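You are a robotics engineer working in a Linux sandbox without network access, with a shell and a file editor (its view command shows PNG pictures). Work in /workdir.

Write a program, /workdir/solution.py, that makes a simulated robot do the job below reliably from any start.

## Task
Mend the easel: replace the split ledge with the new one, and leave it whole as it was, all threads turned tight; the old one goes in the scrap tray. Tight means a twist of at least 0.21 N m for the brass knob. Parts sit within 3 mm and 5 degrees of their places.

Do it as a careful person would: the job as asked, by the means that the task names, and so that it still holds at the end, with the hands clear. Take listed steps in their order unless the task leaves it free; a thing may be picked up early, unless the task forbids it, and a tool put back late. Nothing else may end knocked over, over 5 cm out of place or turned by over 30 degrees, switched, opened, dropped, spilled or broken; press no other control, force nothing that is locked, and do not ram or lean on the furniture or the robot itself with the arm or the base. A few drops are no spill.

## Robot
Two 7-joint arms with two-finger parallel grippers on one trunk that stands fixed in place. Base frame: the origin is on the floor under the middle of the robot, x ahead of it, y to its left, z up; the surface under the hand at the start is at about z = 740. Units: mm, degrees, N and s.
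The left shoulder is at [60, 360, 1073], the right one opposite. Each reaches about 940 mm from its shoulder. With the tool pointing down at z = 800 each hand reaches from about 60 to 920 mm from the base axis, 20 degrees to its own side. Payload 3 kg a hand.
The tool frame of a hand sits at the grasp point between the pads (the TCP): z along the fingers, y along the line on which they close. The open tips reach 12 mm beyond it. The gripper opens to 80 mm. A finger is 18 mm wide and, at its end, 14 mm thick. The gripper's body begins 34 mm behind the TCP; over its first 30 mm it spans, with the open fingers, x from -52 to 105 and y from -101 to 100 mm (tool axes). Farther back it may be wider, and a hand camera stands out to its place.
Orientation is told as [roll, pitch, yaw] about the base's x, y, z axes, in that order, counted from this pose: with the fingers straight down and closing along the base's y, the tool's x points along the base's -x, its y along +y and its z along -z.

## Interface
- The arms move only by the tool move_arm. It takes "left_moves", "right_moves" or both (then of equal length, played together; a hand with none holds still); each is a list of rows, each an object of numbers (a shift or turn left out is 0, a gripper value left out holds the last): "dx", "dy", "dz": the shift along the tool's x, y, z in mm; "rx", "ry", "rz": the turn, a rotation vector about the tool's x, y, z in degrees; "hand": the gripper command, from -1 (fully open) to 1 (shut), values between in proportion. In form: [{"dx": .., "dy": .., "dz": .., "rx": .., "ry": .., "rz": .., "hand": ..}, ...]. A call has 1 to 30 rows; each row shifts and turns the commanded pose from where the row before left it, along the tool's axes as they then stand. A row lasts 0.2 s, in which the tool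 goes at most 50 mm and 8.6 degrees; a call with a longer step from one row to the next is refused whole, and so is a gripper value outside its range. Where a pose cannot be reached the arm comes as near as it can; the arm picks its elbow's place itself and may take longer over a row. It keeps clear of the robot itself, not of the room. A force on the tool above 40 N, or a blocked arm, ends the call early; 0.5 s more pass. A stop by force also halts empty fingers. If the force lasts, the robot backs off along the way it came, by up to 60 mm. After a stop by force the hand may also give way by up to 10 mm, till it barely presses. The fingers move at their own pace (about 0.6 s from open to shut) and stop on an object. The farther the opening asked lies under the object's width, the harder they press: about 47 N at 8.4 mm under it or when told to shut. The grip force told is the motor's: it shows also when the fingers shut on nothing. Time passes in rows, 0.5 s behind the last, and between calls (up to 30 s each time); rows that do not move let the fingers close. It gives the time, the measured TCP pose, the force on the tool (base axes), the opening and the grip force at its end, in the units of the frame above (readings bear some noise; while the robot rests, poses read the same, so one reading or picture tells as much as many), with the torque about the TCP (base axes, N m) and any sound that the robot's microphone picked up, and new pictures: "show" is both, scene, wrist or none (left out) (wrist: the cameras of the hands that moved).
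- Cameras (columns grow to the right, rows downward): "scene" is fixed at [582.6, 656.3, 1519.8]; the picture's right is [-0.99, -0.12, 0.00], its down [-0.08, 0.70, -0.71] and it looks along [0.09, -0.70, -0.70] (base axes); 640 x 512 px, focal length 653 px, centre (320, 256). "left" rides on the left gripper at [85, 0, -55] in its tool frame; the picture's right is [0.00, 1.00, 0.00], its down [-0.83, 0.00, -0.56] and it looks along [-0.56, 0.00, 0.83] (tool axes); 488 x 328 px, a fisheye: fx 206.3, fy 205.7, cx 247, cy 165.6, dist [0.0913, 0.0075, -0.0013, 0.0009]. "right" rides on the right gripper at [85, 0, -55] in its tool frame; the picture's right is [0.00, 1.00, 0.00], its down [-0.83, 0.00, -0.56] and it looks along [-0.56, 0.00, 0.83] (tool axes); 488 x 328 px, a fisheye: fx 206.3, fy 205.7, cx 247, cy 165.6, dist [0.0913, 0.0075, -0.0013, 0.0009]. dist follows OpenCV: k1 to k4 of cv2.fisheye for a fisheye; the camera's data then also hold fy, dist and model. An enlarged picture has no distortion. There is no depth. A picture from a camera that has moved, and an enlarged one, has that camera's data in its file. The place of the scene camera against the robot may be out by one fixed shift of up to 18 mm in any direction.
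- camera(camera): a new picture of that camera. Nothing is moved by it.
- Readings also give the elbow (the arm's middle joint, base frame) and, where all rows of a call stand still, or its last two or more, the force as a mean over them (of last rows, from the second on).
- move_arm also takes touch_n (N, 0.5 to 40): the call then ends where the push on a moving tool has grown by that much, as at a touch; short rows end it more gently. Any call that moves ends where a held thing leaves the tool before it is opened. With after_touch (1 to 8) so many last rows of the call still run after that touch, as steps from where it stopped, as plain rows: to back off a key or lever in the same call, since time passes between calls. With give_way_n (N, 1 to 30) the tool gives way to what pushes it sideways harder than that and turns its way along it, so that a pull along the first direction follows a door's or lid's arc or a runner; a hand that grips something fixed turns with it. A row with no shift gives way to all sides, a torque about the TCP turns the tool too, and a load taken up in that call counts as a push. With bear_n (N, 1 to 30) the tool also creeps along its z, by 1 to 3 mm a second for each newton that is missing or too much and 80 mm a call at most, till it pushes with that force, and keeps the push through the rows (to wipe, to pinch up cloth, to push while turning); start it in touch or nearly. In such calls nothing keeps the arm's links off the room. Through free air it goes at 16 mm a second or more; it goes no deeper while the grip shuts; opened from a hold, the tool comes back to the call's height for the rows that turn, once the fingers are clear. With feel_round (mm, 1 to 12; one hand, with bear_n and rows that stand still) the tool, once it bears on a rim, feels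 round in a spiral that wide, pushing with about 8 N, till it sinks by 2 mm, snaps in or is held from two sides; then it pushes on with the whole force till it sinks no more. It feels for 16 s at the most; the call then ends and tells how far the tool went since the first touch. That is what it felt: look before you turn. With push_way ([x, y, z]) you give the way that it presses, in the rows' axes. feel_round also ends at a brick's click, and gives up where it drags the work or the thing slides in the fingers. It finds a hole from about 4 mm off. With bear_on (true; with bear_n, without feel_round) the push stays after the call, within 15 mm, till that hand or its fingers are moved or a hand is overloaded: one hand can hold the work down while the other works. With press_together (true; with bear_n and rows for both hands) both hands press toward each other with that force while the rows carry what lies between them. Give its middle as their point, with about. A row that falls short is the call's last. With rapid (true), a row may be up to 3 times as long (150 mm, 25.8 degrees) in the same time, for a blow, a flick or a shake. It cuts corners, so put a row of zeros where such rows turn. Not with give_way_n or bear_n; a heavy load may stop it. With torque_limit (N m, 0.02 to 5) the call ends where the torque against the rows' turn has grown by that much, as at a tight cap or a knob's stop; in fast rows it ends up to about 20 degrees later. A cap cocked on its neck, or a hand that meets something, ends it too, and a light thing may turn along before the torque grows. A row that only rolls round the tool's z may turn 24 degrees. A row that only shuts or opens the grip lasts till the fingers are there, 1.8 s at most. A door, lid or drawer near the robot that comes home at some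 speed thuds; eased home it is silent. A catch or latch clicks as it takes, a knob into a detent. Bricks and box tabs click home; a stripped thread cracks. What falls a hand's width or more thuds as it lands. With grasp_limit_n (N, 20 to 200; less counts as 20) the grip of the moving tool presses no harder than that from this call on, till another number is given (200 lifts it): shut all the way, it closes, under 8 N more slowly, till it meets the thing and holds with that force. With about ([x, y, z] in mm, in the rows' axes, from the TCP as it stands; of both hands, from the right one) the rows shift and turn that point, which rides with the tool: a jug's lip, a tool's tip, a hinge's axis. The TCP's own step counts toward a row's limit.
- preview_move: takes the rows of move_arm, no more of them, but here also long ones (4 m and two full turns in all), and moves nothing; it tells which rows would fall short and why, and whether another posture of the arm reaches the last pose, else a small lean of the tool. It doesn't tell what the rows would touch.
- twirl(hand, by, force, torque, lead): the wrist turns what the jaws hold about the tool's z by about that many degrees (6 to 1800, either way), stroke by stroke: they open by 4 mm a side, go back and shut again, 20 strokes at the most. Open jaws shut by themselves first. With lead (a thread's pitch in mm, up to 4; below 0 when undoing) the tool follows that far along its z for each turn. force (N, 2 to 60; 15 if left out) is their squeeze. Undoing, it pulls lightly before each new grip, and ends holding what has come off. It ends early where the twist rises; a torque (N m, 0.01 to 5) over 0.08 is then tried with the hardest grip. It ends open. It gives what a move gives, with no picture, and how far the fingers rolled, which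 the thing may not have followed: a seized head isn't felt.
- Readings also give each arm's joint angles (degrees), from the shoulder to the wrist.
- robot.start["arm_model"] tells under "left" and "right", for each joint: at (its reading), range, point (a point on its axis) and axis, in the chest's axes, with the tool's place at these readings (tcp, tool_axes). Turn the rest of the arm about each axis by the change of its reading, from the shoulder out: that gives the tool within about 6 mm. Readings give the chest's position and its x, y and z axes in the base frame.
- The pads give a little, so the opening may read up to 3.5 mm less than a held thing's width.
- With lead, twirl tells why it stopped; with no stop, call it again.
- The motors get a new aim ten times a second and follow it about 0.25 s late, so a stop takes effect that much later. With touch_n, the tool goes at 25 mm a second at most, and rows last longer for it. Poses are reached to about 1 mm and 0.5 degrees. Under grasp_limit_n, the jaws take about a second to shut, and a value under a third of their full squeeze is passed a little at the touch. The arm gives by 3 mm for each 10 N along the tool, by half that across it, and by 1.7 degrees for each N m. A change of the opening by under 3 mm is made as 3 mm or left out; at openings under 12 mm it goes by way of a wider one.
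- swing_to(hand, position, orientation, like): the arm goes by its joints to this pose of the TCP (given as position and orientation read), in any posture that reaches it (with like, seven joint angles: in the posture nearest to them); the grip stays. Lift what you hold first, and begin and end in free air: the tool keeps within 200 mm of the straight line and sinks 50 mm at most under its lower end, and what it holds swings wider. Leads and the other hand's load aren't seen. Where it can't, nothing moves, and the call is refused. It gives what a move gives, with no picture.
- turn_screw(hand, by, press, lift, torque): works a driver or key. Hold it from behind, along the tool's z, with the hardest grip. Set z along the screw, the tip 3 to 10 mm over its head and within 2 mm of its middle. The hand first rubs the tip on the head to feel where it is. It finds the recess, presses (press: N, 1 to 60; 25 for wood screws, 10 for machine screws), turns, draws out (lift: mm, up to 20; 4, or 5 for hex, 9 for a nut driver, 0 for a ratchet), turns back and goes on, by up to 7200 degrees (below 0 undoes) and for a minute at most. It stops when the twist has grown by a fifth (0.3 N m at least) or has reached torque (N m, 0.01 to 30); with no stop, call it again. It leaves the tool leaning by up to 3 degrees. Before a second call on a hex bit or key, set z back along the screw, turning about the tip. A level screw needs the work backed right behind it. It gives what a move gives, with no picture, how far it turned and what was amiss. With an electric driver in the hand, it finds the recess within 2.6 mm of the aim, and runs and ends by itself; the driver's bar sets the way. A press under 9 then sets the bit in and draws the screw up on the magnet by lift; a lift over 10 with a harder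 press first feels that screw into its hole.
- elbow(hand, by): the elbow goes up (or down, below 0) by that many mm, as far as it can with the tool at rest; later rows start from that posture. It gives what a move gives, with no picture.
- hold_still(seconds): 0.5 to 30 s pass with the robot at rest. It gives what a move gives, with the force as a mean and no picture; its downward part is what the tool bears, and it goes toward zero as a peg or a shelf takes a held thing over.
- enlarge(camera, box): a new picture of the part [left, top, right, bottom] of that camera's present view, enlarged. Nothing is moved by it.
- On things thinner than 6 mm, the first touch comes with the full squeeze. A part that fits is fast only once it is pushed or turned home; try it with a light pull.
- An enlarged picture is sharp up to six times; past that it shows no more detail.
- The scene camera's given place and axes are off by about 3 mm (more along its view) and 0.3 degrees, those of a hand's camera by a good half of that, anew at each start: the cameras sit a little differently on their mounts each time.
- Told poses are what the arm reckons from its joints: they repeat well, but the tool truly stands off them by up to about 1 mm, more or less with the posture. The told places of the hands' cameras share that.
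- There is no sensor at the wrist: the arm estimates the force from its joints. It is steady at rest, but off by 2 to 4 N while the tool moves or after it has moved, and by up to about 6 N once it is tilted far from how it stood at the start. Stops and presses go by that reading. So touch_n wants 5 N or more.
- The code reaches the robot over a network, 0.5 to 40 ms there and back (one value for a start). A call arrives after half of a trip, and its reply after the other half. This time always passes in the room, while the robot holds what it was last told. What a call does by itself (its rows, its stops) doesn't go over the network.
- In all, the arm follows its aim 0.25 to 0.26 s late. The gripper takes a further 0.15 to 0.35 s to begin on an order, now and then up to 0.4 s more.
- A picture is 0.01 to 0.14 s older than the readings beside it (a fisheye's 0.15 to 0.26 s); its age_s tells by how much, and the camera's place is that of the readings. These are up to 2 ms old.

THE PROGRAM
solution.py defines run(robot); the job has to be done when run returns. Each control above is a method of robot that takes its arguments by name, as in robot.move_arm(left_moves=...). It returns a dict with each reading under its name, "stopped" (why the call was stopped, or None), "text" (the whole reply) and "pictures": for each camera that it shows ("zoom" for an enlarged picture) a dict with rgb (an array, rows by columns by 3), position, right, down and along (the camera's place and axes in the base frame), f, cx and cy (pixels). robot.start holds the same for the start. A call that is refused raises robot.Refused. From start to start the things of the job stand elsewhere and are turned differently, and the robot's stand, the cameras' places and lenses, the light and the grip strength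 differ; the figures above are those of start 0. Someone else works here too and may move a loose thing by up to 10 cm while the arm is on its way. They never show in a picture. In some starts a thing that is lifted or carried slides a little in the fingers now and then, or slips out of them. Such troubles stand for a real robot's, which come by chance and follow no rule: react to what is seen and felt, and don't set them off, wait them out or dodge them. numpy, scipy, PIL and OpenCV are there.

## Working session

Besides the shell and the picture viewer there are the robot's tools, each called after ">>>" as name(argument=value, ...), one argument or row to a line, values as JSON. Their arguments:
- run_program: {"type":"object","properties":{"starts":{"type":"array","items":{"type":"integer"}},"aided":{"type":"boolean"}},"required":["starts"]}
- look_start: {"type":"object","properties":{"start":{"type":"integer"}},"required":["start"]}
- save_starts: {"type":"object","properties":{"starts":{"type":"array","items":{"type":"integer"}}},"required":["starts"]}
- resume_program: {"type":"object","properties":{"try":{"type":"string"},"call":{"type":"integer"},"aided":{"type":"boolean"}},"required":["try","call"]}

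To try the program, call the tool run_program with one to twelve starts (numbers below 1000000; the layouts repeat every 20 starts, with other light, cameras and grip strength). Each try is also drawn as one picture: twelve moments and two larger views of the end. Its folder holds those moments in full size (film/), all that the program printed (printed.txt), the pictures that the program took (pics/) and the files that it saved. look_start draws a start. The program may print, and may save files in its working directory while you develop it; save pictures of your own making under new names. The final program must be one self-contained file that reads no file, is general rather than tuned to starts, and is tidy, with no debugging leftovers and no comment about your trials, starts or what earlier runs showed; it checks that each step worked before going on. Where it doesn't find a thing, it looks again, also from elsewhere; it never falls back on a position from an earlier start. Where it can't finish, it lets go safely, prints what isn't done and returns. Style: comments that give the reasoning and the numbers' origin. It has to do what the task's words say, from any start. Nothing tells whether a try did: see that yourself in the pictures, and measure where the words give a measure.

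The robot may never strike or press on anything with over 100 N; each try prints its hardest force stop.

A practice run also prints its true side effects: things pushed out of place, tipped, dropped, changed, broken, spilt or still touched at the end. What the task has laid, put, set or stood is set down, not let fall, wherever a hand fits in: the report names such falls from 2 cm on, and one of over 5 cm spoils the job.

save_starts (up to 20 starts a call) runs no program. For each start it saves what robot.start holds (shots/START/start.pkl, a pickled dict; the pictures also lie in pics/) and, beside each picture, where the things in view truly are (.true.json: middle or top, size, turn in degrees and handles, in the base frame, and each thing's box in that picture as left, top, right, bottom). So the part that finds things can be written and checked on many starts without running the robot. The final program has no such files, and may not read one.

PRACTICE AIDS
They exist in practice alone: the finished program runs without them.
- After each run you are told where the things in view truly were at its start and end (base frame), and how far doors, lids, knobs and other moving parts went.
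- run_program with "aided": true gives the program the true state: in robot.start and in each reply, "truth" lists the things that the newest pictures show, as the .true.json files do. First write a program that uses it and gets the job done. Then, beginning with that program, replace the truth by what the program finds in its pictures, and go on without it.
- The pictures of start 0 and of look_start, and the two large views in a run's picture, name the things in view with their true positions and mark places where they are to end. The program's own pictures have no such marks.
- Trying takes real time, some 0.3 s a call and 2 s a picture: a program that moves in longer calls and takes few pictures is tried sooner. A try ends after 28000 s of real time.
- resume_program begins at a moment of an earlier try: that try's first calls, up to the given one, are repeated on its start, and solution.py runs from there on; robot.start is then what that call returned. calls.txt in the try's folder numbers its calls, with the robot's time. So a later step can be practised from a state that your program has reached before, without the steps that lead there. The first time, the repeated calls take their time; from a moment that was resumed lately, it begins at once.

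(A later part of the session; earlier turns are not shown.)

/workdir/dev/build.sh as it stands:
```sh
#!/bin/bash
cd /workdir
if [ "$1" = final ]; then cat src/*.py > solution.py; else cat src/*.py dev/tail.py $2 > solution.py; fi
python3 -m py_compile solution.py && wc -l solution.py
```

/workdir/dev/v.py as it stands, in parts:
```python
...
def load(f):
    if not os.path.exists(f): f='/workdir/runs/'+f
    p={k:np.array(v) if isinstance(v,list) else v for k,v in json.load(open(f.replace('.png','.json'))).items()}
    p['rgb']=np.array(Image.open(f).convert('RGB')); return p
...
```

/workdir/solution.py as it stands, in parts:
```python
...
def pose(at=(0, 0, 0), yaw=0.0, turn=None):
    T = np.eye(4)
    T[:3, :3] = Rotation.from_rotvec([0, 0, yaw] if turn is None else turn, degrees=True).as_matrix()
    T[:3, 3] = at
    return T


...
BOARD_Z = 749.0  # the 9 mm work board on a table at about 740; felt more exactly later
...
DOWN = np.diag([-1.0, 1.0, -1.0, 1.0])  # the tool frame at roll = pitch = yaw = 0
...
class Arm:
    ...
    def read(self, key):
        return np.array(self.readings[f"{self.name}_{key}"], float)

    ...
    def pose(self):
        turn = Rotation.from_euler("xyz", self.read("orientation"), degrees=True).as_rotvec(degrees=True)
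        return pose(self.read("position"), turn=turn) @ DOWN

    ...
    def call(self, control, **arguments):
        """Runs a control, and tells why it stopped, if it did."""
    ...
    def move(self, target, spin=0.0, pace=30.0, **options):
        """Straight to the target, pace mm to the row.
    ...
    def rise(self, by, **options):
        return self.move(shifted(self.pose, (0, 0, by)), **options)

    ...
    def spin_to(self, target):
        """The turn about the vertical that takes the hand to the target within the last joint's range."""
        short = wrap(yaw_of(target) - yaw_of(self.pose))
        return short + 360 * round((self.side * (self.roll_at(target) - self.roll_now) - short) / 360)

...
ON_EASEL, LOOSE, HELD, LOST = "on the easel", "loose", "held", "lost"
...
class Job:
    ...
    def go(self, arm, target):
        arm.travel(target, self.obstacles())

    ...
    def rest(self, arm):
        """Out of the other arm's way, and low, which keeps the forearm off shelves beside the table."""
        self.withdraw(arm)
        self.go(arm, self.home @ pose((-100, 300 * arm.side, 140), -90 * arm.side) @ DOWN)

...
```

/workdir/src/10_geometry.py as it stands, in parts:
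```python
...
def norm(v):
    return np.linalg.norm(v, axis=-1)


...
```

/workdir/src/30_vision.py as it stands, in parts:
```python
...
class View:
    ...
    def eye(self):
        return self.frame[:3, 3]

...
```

View /workdir/dev/m.png

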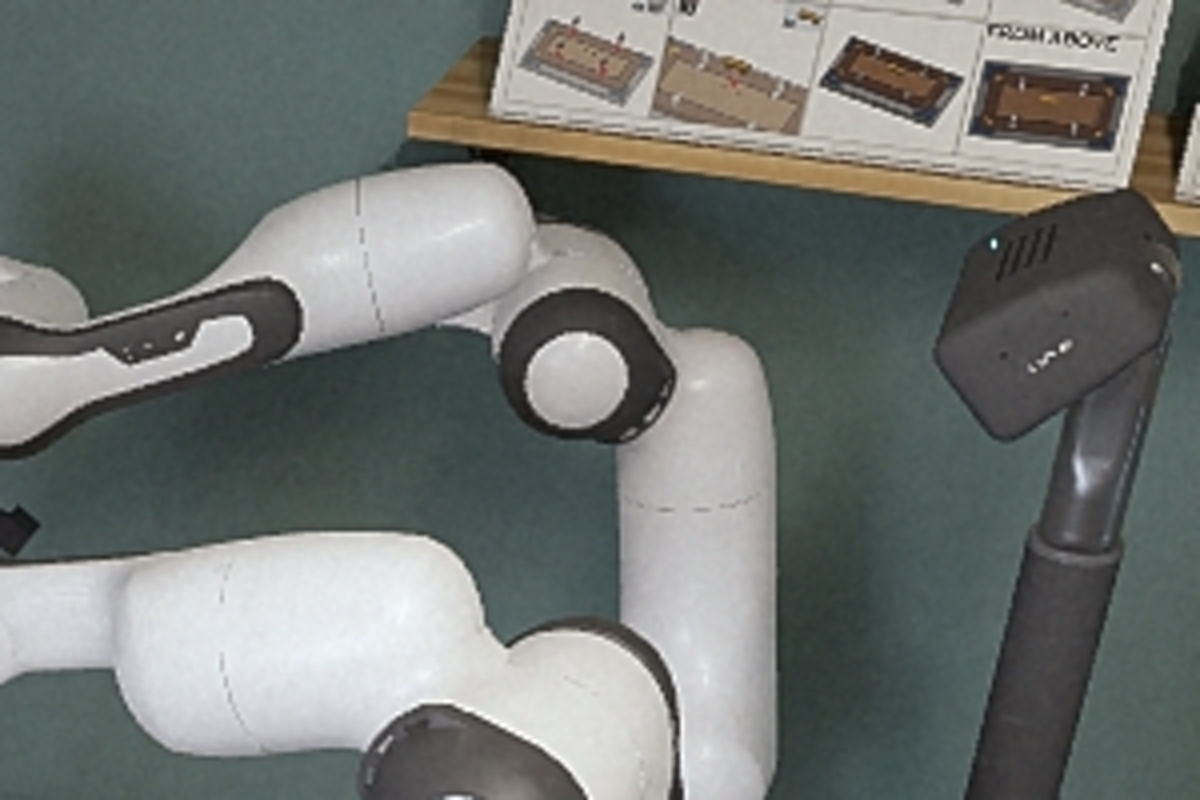

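```bash
cd /workdir; python3 - <<'E'
import pickle,numpy as np,json
np.set_printoptions(precision=0,suppress=True)
d=pickle.load(open(f'/workdir/shots/19/start.pkl','rb'));p=d['pictures']['scene']
def ray(u,v): return p['along']+p['right']*(u-320)/p['f']+p['down']*(v-256)/p['f']
def hit(u,v,ax,val):
    r=ray(u,v);return p['position']+r*(val-p['position'][ax])/r[ax]
print('table corner',hit(426,219,2,740), 'back corner', hit(222,163,2,740))
for wy in (-480,-520,-560,-600):
    b=hit(459.5,9.5,1,wy); print(wy,'back',b,'front top',hit(442,27.5,2,b[2]),hit(442,27.5,0,b[0]),'front bottom',hit(442,34.5,0,b[0]), 'edge right', hit(640,51,2,b[2]))
for s in range(20):
    t={}
    for c in ['scene','left','right']:
        for o in json.load(open(f'/workdir/shots/{s}/pics/000_{c}.true.json'))['things']: t[o['name']]=o
    o=t['crown bar']; d=pickle.load(open(f'/workdir/shots/{s}/start.pkl','rb')); print(s,[v for k,v in o.items() if k not in('name','box')][:1], d['right_elbow'], d['right_joint angles'])
E
```

```text
table corner [ 371. -540.  740.] back corner [1273. -626.  740.]
-480 back [ 320. -480. 1508.] front top [ 321. -292. 1508.] [ 320. -290. 1509.] front bottom [ 320. -298. 1487.] edge right [-185. -303. 1508.]
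-520 back [ 329. -520. 1497.] front top [ 330. -328. 1497.] [ 329. -327. 1497.] front bottom [ 329. -335. 1476.] edge right [-186. -340. 1497.]
-560 back [ 338. -560. 1486.] front top [ 339. -365. 1486.] [ 338. -363. 1486.] front bottom [ 338. -371. 1464.] edge right [-187. -376. 1486.]
-600 back [ 347. -600. 1474.] front top [ 348. -401. 1474.] [ 347. -399. 1475.] front bottom [ 347. -408. 1452.] edge right [-187. -413. 1474.]
0 [[672.0, 35.0, 927.0]] [-11.1, -279.9, 1382.1] [-20.9, -28.9, 36.8, 120.3, 16.9, 83.9, 10.5]
1 [[672.0, 35.0, 927.0]] [-44.9, -316.0, 1379.0] [-1.5, -31.8, 29.6, 127.9, 15.3, 80.8, 21.7]
2 [[572.0, 35.0, 927.0]] [159.1, -328.0, 1383.0] [38.9, 4.3, -26.6, 105.1, 2.0, 71.0, 11.6]
3 [[672.0, 35.0, 927.0]] [7.0, -284.9, 1386.0] [-18.5, -24.5, 40.8, 127.2, 16.5, 72.5, 14.5]
4 [[722.0, -15.0, 927.0]] [55.0, -328.9, 1398.1] [-4.3, -14.9, 22.0, 121.7, 5.8, 72.2, 15.2]
5 [[472.0, -15.0, 927.0]] [2.2, -331.0, 1393.0] [-4.6, -24.6, 16.8, 122.2, 7.0, 81.5, 9.8]
6 [[572.0, -15.0, 927.0]] [175.9, -333.9, 1376.9] [9.0, 6.8, 4.9, 92.4, -0.6, 80.8, 13.9]
7 [[522.0, 35.0, 927.0]] [195.0, -323.1, 1368.0] [12.2, 10.7, 5.5, 83.3, -1.0, 86.0, 17.7]
8 [[672.0, 35.0, 927.0]] [-4.1, -283.0, 1384.1] [-20.2, -27.3, 37.7, 119.3, 16.4, 83.2, 12.3]
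9 [[522.0, 35.0, 927.0]] [-44.1, -299.1, 1377.0] [-6.6, -31.8, 36.2, 131.8, 18.7, 75.6, 20.4]
10 [[572.0, -15.0, 927.0]] [74.0, -363.0, 1399.0] [22.9, -12.5, -5.4, 124.5, -1.3, 68.0, 18.1]
11 [[722.0, 35.0, 927.0]] [-23.9, -268.0, 1375.2] [-22.7, -31.9, 39.6, 132.8, 20.5, 73.8, 6.4]
12 [[622.0, 35.0, 927.0]] [-12.0, -277.7, 1381.1] [-21.2, -29.1, 37.5, 121.9, 17.4, 82.4, 10.2]
13 [[672.0, -15.0, 927.0]] [43.0, -325.9, 1397.0] [-8.9, -17.5, 21.7, 124.0, 6.7, 72.4, 9.8]
14 [[522.0, 35.0, 927.0]] [179.9, -331.9, 1375.1] [10.9, 7.6, 3.3, 95.6, -0.5, 76.8, 14.3]
15 [[572.0, 35.0, 927.0]] [172.1, -322.0, 1377.0] [25.5, 6.7, -10.0, 92.7, 1.2, 80.6, 15.3]
16 [[522.0, 35.0, 927.0]] [-27.2, -286.1, 1378.9] [-16.9, -31.1, 33.6, 133.1, 17.3, 74.3, 8.0]
17 [[622.0, 35.0, 927.0]] [-20.0, -296.9, 1383.1] [-13.9, -29.4, 30.1, 124.7, 14.4, 81.6, 10.7]
18 [[622.0, -15.0, 927.0]] [-14.0, -371.0, 1391.0] [14.6, -27.7, 5.9, 135.7, 3.0, 71.9, 19.0]
19 [[622.0, 35.0, 927.0]] [191.0, -331.9, 1370.9] [9.1, 9.7, 4.9, 97.2, -0.8, 73.1, 14.1]
```

```bash
cd /workdir; cat > dev/shelf.py <<'E'
import pickle,numpy as np,sys
from scipy.spatial.transform import Rotation as Rot
from scipy.optimize import least_squares
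np.set_printoptions(precision=0,suppress=True,linewidth=170)
m=pickle.load(open('/workdir/shots/1/start.pkl','rb'))['arm_model']['right']
def fk(q,m=m):
    R=np.eye(3);t=np.zeros(3);pts=[];ax=[]
    for i in range(7):
        p=np.array(m['point'][i]);a=np.array(m['axis'][i]);a=a/np.linalg.norm(a)
        pts.append(R@p+t);ax.append(R@a)
        r=Rot.from_rotvec(a*np.radians(q[i]-m['at'][i])).as_matrix()
        t=R@(p-r@p)+t;R=R@r
    pts.append(R@np.array(m['tcp'])+t)
    return np.array(pts)+[0,0,1073],np.array(ax),R@np.array(m['tool_axes']).T
def clear(q,E,edge=400):
    P,A,_=fk(q); s=np.linspace(0,384,40); C=P[4]-s[:,None]*A[4]
    d=np.c_[np.maximum(C[:,0]-(E[0]-284),0),np.maximum(C[:,1]-(E[1]-edge),0),np.maximum(np.maximum(1464-C[:,2],C[:,2]-1486),0)]
    d=np.linalg.norm(d,axis=1);k=d.argmin();return round(d[k]),C[k],round(s[k])
def ik(at,q1,q0=None):
    def f(x):
        P,A,R=fk([q1,*x,0]);return np.r_[P[7]-at,100*R[:2,2]]
    b=np.degrees(np.arctan2(at[1]+360,at[0]-60))
    r=least_squares(f,q0 or [0,b-q1,120,0,60]);return [q1,*r.x,0]
if __name__=='__main__':
    for q in ([-2.0,-34.1,18.6,138.9,10.7,74.3,-27.3],[0.4,-24.4,9.9,144.1,5.1,60.0,-83.2],[-15.9,-30.4,16.8,142.6,9.5,67.0,-79.2],[-9.4,-28.3,9.5,145.9,5.2,62.2,-93.4],[-7.5,-7.3,16.3,128.1,2.9,58.8,-83.0],[-9.7,-8.9,17.7,129.6,3.0,58.5,-83.5]):
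        print(clear(q,(672,35)))
    print('start 2');
    for q1 in (10,20,30,40,50,60): print(q1,clear(ik((477,-172,1042),q1),(572,35)))
    for s in range(20):
        d=pickle.load(open(f'/workdir/shots/{s}/start.pkl','rb'))
        E=[(672,35),(672,35),(572,35),(672,35),(722,-15),(472,-15),(572,-15),(522,35),(672,35),(522,35),(572,-15),(722,35),(622,35),(672,-15),(522,35),(572,35),(522,35),(622,35),(622,-15),(622,35)][s]
        print(s,clear(d['right_joint angles'],E),end='; ')
    print()
    for ex in (472,522,572,672,722):
        for dy,z in ((-220,1049),(-220,950),(-220,870),(-235,780),(-300,889),(-140,990),(0,1020)):
            at=(ex-100,35+dy,z);print(ex,dy,z,[(q1,clear(ik(at,q1),(ex,35))[0]) for q1 in (-40,-20,0,20,40,60)])
E
python3 dev/shelf.py
```

```text
(55, array([ -32., -311., 1456.]), 384)
(31, array([  43., -334., 1466.]), 384)
(63, array([  29., -303., 1453.]), 364)
(36, array([  32., -329., 1458.]), 374)
(32, array([ 143., -333., 1467.]), 384)
(34, array([ 134., -331., 1468.]), 384)
start 2
10 (47, array([ 100., -318., 1467.]), 384)
20 (33, array([ 106., -332., 1467.]), 384)
30 (19, array([ 112., -346., 1467.]), 384)
40 (5, array([ 119., -360., 1467.]), 384)
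50 (0, array([ 126., -375., 1465.]), 384)
60 (1, array([ 135., -393., 1463.]), 384)
0 (110, array([  -7., -255., 1460.]), 384); 1 (74, array([ -41., -292., 1458.]), 384); 2 (46, array([ 184., -319., 1461.]), 384); 3 (108, array([  24., -257., 1462.]), 384); 4 (101, array([  77., -314., 1476.]), 384); 5 (95, array([  13., -320., 1474.]), 384); 6 (83, array([ 189., -332., 1458.]), 384); 7 (45, array([ 200., -323., 1451.]), 384); 8 (107, array([  -0., -258., 1462.]), 384); 9 (98, array([ -35., -267., 1452.]), 384); 10 (60, array([ 104., -355., 1476.]), 384); 11 (129, array([  -6., -237., 1449.]), 384); 12 (113, array([  -6., -252., 1459.]), 384); 13 (102, array([  66., -313., 1476.]), 384); 14 (38, array([ 199., -328., 1456.]), 384); 15 (48, array([ 185., -317., 1459.]), 384); 16 (107, array([  -9., -259., 1455.]), 384); 17 (90, array([ -13., -275., 1462.]), 384); 18 (57, array([   9., -358., 1469.]), 384); 19 (40, array([ 215., -327., 1450.]), 384); 
472 -220 1049 [(-40, 299), (-20, 184), (0, 82), (20, 13), (40, 12), (60, 27)]
472 -220 950 [(-40, 352), (-20, 173), (0, 94), (20, 41), (40, 15), (60, 24)]
472 -220 870 [(-40, 209), (-20, 126), (0, 97), (20, 79), (40, 63), (60, 48)]
472 -235 780 [(-40, 180), (-20, 158), (0, 152), (20, 160), (40, 179), (60, 205)]
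472 -300 889 [(-40, 227), (-20, 123), (0, 68), (20, 31), (40, 31), (60, 45)]
472 -140 990 [(-40, 380), (-20, 184), (0, 105), (20, 61), (40, 26), (60, 8)]
472 0 1020 [(-40, 145), (-20, 138), (0, 112), (20, 101), (40, 95), (60, 89)]
522 -220 1049 [(-40, 259), (-20, 140), (0, 68), (20, 15), (40, 1), (60, 12)]
522 -220 950 [(-40, 220), (-20, 123), (0, 77), (20, 45), (40, 18), (60, 17)]
522 -220 870 [(-40, 94), (-20, 87), (0, 84), (20, 82), (40, 80), (60, 77)]
522 -235 780 [(-40, 165), (-20, 138), (0, 133), (20, 148), (40, 175), (60, 212)]
522 -300 889 [(-40, 125), (-20, 81), (0, 56), (20, 39), (40, 29), (60, 33)]
522 -140 990 [(-40, 249), (-20, 135), (0, 91), (20, 65), (40, 43), (60, 20)]
522 0 1020 [(-40, 59), (-20, 95), (0, 102), (20, 104), (40, 106), (60, 108)]
572 -220 1049 [(-40, 183), (-20, 104), (0, 60), (20, 25), (40, 0), (60, 3)]
572 -220 950 [(-40, 124), (-20, 85), (0, 66), (20, 52), (40, 40), (60, 25)]
572 -220 870 [(-40, 53), (-20, 66), (0, 78), (20, 88), (40, 98), (60, 112)]
572 -235 780 [(-40, 161), (-20, 128), (0, 123), (20, 144), (40, 181), (60, 230)]
572 -300 889 [(-40, 60), (-20, 55), (0, 52), (20, 49), (40, 47), (60, 44)]
572 -140 990 [(-40, 138), (-20, 96), (0, 80), (20, 70), (40, 61), (60, 52)]
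572 0 1020 [(-40, 61), (-20, 64), (0, 93), (20, 109), (40, 120), (60, 131)]
672 -220 1049 [(-40, 45), (-20, 46), (0, 46), (20, 46), (40, 47), (60, 47)]
672 -220 950 [(-40, 42), (-20, 43), (0, 58), (20, 73), (40, 90), (60, 113)]
672 -220 870 [(-40, 107), (-20, 77), (0, 84), (20, 108), (40, 141), (60, 188)]
672 -235 780 [(-40, 198), (-20, 143), (0, 132), (20, 160), (40, 210), (60, 282)]
672 -300 889 [(-40, 63), (-20, 55), (0, 60), (20, 77), (40, 103), (60, 146)]
672 -140 990 [(-40, 58), (-20, 46), (0, 68), (20, 86), (40, 103), (60, 125)]
672 0 1020 [(-40, 180), (-20, 137), (0, 95), (20, 124), (40, 153), (60, 187)]
722 -220 1049 [(-40, 28), (-20, 27), (0, 44), (20, 60), (40, 77), (60, 101)]
722 -220 950 [(-40, 81), (-20, 54), (0, 64), (20, 88), (40, 118), (60, 163)]
722 -220 870 [(-40, 152), (-20, 99), (0, 95), (20, 123), (40, 166), (60, 232)]
722 -235 780 [(-40, 238), (-20, 163), (0, 146), (20, 173), (40, 230), (60, 319)]
722 -300 889 [(-40, 92), (-20, 73), (0, 72), (20, 95), (40, 134), (60, 203)]
722 -140 990 [(-40, 161), (-20, 60), (0, 71), (20, 98), (40, 128), (60, 168)]
722 0 1020 [(-40, 233), (-20, 242), (0, 114), (20, 138), (40, 176), (60, 225)]
```

```bash
cd /workdir; cp solution.py /tmp/sol_016.py; cat > dev/x_elbow.py <<'E'
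def run(robot):
    job = Job(robot); arm = job.right
    c = [t for t in (robot.start['truth']['things'] if isinstance(robot.start['truth'], dict) else robot.start['truth']) if t['name'] == 'crown bar'][0]
    E = [v for k, v in c.items() if k.startswith('middle')][0]
    job.home = job.easel = pose((E[0], E[1], BOARD_Z)); job.new.place = LOST
    def say(n): print(n, E[0], E[1], arm.read('position').round().tolist(), arm.read('joint angles').tolist(), arm.read('elbow').round().tolist())
    def at(x, y, z, yaw=90): arm.move(job.home @ pose((x, y, z), yaw) @ DOWN, arm.spin_to(job.home @ pose((x, y, z), yaw) @ DOWN)); say(f'at{x},{y},{z},{yaw}')
    job.left.move(pose((*job.left.pose[:1, 3], 380, job.left.pose[2, 3])) @ DOWN)
    say('start')
    arm.rise(min(1020 - arm.pose[2, 3], 0)); say('down')
    job.rest(arm); say('rest')
    for k in 0, 1:
        job.go(arm, job.home @ pose((0, 0, 270), 90) @ DOWN); say('easel')
        at(0, 0, 270, 180); at(0, 0, 270, 0); at(-20, -8, 245)
        if k:
            q = arm.read('joint angles'); q[0], q[2] = q[0] + q[2] - 35, 35
            arm.call('swing_to', hand='right', position=arm.read('position').tolist(), orientation=arm.read('orientation').tolist(), like=q.tolist()); say('swung')
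        at(-100, -180, 245); at(-100, -180, 140); at(-100, -235, 140); at(-100, -300, 140)
E
dev/build.sh dev dev/x_elbow.py; python3 -c "
import json;print(json.load(open('/workdir/shots/2/pics/000_scene.true.json'))['things'][3])"
```

```text
1380 solution.py
{'name': 'crown bar', 'centre': [572.0, 35.0, 927.0], 'size': [144.0, 24.0, 12.0], 'yaw': -90.0, 'tilt': 0, 'foot_top_z': [921.0, 933.0], 'box': [218, 219, 272, 267]}
```

>>> run_program(
  starts=[2,15,18,9,11,7],
  aided=true,
)

```text
start 2: the program crashed; ended at 0 s after 0 calls; force stops 0; side effects: none; picture: runs/017_start2/film.png
truly, at the start (base frame, mm): new ledge middle [582.0, 265.0, 760.0], turned -30.0 degrees; little canvas middle [552.0, 35.0, 844.0], turned -90.0 degrees; canvas holder middle [561.0, 35.0, 892.0], turned -90.0 degrees; crown bar middle [572.0, 35.0, 927.0], turned -90.0 degrees; brass knob middle [572.0, 90.0, 945.0], turned -90.0 degrees; brass knob middle [572.0, -20.0, 945.0], turned -90.0 degrees; split ledge middle [561.0, 35.0, 796.0], turned -90.0 degrees; easel scrap top [467.0, -200.0, 753.0], turned -90.0 degrees; scrap tray middle [467.0, -200.0, 763.0], turned -90.0 degrees; leaflet middle [868.0, -21.0, 873.0], turned -81.0 degrees
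truly, at the end (base frame, mm): new ledge middle [582.0, 265.0, 760.0], turned -30.0 degrees; little canvas middle [552.0, 35.0, 844.0], turned -90.0 degrees; canvas holder middle [561.0, 35.0, 892.0], turned -90.0 degrees; crown bar middle [572.0, 35.0, 927.0], turned -90.0 degrees; brass knob middle [572.0, 90.0, 945.0], turned -90.0 degrees; brass knob middle [572.0, -20.0, 945.0], turned -90.0 degrees; split ledge middle [561.0, 35.0, 796.0], turned -90.0 degrees; easel scrap top [467.0, -200.0, 753.0], turned -90.0 degrees; scrap tray middle [467.0, -200.0, 763.0], turned -90.0 degrees; leaflet middle [868.0, -21.0, 873.0], turned -81.0 degrees
Traceback (most recent call last):
  File "solution.py", line 1366, in run
    E = [v for k, v in c.items() if k.startswith('middle')][0]
        ~~~~~~~~~~~~~~~~~~~~~~~~~~~~~~~~~~~~~~~~~~~~~~~~~~~^^^
IndexError: list index out of range

start 15: the program crashed; ended at 0 s after 0 calls; force stops 0; side effects: none; picture: runs/017_start15/film.png
truly, at the start (base frame, mm): new ledge middle [588.0, 208.0, 760.0], turned -39.0 degrees; little canvas middle [553.0, 35.0, 844.0], turned -90.0 degrees; canvas holder middle [561.0, 35.0, 892.0], turned -90.0 degrees; crown bar middle [572.0, 35.0, 927.0], turned -90.0 degrees; brass knob middle [572.0, 90.0, 945.0], turned -90.0 degrees; brass knob middle [572.0, -20.0, 945.0], turned -90.0 degrees; split ledge middle [561.0, 35.0, 796.0], turned -90.0 degrees; easel scrap top [467.0, -200.0, 753.0], turned -90.0 degrees
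truly, at the end (base frame, mm): new ledge middle [588.0, 208.0, 760.0], turned -39.0 degrees; little canvas middle [553.0, 35.0, 844.0], turned -90.0 degrees; canvas holder middle [561.0, 35.0, 892.0], turned -90.0 degrees; crown bar middle [572.0, 35.0, 927.0], turned -90.0 degrees; brass knob middle [572.0, 90.0, 945.0], turned -90.0 degrees; brass knob middle [572.0, -20.0, 945.0], turned -90.0 degrees; split ledge middle [561.0, 35.0, 796.0], turned -90.0 degrees; easel scrap top [467.0, -200.0, 753.0], turned -90.0 degrees
Traceback (most recent call last):
  File "solution.py", line 1366, in run
    E = [v for k, v in c.items() if k.startswith('middle')][0]
        ~~~~~~~~~~~~~~~~~~~~~~~~~~~~~~~~~~~~~~~~~~~~~~~~~~~^^^
IndexError: list index out of range

start 18: the program crashed; ended at 0 s after 0 calls; force stops 0; side effects: none; picture: runs/017_start18/film.png
truly, at the start (base frame, mm): new ledge middle [610.0, 190.0, 760.0], turned -20.0 degrees; little canvas middle [603.0, -15.0, 844.0], turned -90.0 degrees; canvas holder middle [611.0, -15.0, 892.0], turned -90.0 degrees; crown bar middle [622.0, -15.0, 927.0], turned -90.0 degrees; brass knob middle [622.0, 40.0, 945.0], turned -90.0 degrees; brass knob middle [622.0, -70.0, 945.0], turned -90.0 degrees; split ledge middle [611.0, -15.0, 796.0], turned -90.0 degrees; easel scrap top [517.0, -250.0, 753.0], turned -90.0 degrees; scrap tray middle [517.0, -250.0, 763.0], turned -90.0 degrees; easel foot middle [617.0, -15.0, 845.0], turned -90.0 degrees
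truly, at the end (base frame, mm): new ledge middle [610.0, 190.0, 760.0], turned -20.0 degrees; little canvas middle [603.0, -15.0, 844.0], turned -90.0 degrees; canvas holder middle [611.0, -15.0, 892.0], turned -90.0 degrees; crown bar middle [622.0, -15.0, 927.0], turned -90.0 degrees; brass knob middle [622.0, 40.0, 945.0], turned -90.0 degrees; brass knob middle [622.0, -70.0, 945.0], turned -90.0 degrees; split ledge middle [611.0, -15.0, 796.0], turned -90.0 degrees; easel scrap top [517.0, -250.0, 753.0], turned -90.0 degrees; scrap tray middle [517.0, -250.0, 763.0], turned -90.0 degrees; easel foot middle [617.0, -15.0, 845.0], turned -90.0 degrees
Traceback (most recent call last):
  File "solution.py", line 1366, in run
    E = [v for k, v in c.items() if k.startswith('middle')][0]
        ~~~~~~~~~~~~~~~~~~~~~~~~~~~~~~~~~~~~~~~~~~~~~~~~~~~^^^
IndexError: list index out of range

start 9: the program crashed; ended at 0 s after 0 calls; force stops 0; side effects: none; picture: runs/017_start9/film.png
truly, at the start (base frame, mm): new ledge middle [623.0, 250.0, 760.0], turned -45.0 degrees; little canvas middle [503.0, 35.0, 844.0], turned -90.0 degrees; canvas holder middle [511.0, 35.0, 892.0], turned -90.0 degrees; crown bar middle [522.0, 35.0, 927.0], turned -90.0 degrees; brass knob middle [522.0, 90.0, 945.0], turned -90.0 degrees; brass knob middle [522.0, -20.0, 945.0], turned -90.0 degrees; split ledge middle [511.0, 35.0, 796.0], turned -90.0 degrees; easel scrap top [417.0, -200.0, 753.0], turned -90.0 degrees; scrap tray middle [417.0, -200.0, 763.0], turned -90.0 degrees; easel foot middle [517.0, 35.0, 845.0], turned -90.0 degrees; repair job board middle [477.0, 35.0, 744.0], turned -90.0 degrees
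truly, at the end (base frame, mm): new ledge middle [623.0, 250.0, 760.0], turned -45.0 degrees; little canvas middle [503.0, 35.0, 844.0], turned -90.0 degrees; canvas holder middle [511.0, 35.0, 892.0], turned -90.0 degrees; crown bar middle [522.0, 35.0, 927.0], turned -90.0 degrees; brass knob middle [522.0, 90.0, 945.0], turned -90.0 degrees; brass knob middle [522.0, -20.0, 945.0], turned -90.0 degrees; split ledge middle [511.0, 35.0, 796.0], turned -90.0 degrees; easel scrap top [417.0, -200.0, 753.0], turned -90.0 degrees; scrap tray middle [417.0, -200.0, 763.0], turned -90.0 degrees; easel foot middle [517.0, 35.0, 845.0], turned -90.0 degrees; repair job board middle [477.0, 35.0, 744.0], turned -90.0 degrees
Traceback (most recent call last):
  File "solution.py", line 1366, in run
    E = [v for k, v in c.items() if k.startswith('middle')][0]
        ~~~~~~~~~~~~~~~~~~~~~~~~~~~~~~~~~~~~~~~~~~~~~~~~~~~^^^
IndexError: list index out of range

start 11: the program crashed; ended at 0 s after 0 calls; force stops 0; side effects: none; picture: runs/017_start11/film.png
truly, at the start (base frame, mm): new ledge middle [741.0, 216.0, 760.0], turned 23.0 degrees; little canvas middle [703.0, 35.0, 844.0], turned -90.0 degrees; canvas holder middle [711.0, 35.0, 892.0], turned -90.0 degrees; crown bar middle [722.0, 35.0, 927.0], turned -90.0 degrees; brass knob middle [722.0, 90.0, 945.0], turned -90.0 degrees; brass knob middle [722.0, -20.0, 945.0], turned -90.0 degrees; split ledge middle [711.0, 35.0, 796.0], turned -90.0 degrees; easel scrap top [617.0, -200.0, 753.0], turned -90.0 degrees; scrap tray middle [617.0, -200.0, 763.0], turned -90.0 degrees
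truly, at the end (base frame, mm): new ledge middle [741.0, 216.0, 760.0], turned 23.0 degrees; little canvas middle [703.0, 35.0, 844.0], turned -90.0 degrees; canvas holder middle [711.0, 35.0, 892.0], turned -90.0 degrees; crown bar middle [722.0, 35.0, 927.0], turned -90.0 degrees; brass knob middle [722.0, 90.0, 945.0], turned -90.0 degrees; brass knob middle [722.0, -20.0, 945.0], turned -90.0 degrees; split ledge middle [711.0, 35.0, 796.0], turned -90.0 degrees; easel scrap top [617.0, -200.0, 753.0], turned -90.0 degrees; scrap tray middle [617.0, -200.0, 763.0], turned -90.0 degrees
Traceback (most recent call last):
  File "solution.py", line 1366, in run
    E = [v for k, v in c.items() if k.startswith('middle')][0]
        ~~~~~~~~~~~~~~~~~~~~~~~~~~~~~~~~~~~~~~~~~~~~~~~~~~~^^^
IndexError: list index out of range

start 7: the program crashed; ended at 0 s after 0 calls; force stops 0; side effects: none; picture: runs/017_start7/film.png
truly, at the start (base frame, mm): new ledge middle [578.0, 267.0, 760.0], turned 139.0 degrees; little canvas middle [503.0, 35.0, 844.0], turned -90.0 degrees; canvas holder middle [511.0, 35.0, 892.0], turned -90.0 degrees; crown bar middle [522.0, 35.0, 927.0], turned -90.0 degrees; brass knob middle [522.0, 90.0, 945.0], turned -90.0 degrees; brass knob middle [522.0, -20.0, 945.0], turned -90.0 degrees; split ledge middle [511.0, 35.0, 796.0], turned -90.0 degrees; easel scrap top [417.0, -200.0, 753.0], turned -90.0 degrees
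truly, at the end (base frame, mm): new ledge middle [578.0, 267.0, 760.0], turned 139.0 degrees; little canvas middle [503.0, 35.0, 844.0], turned -90.0 degrees; canvas holder middle [511.0, 35.0, 892.0], turned -90.0 degrees; crown bar middle [522.0, 35.0, 927.0], turned -90.0 degrees; brass knob middle [522.0, 90.0, 945.0], turned -90.0 degrees; brass knob middle [522.0, -20.0, 945.0], turned -90.0 degrees; split ledge middle [511.0, 35.0, 796.0], turned -90.0 degrees; easel scrap top [417.0, -200.0, 753.0], turned -90.0 degrees
Traceback (most recent call last):
  File "solution.py", line 1366, in run
    E = [v for k, v in c.items() if k.startswith('middle')][0]
        ~~~~~~~~~~~~~~~~~~~~~~~~~~~~~~~~~~~~~~~~~~~~~~~~~~~^^^
IndexError: list index out of range
```

```bash
cd /workdir; sed -i "s/    E = \[v for.*/    E = c['centre']/" dev/x_elbow.py; dev/build.sh dev dev/x_elbow.py
```

```text
1380 solution.py
```

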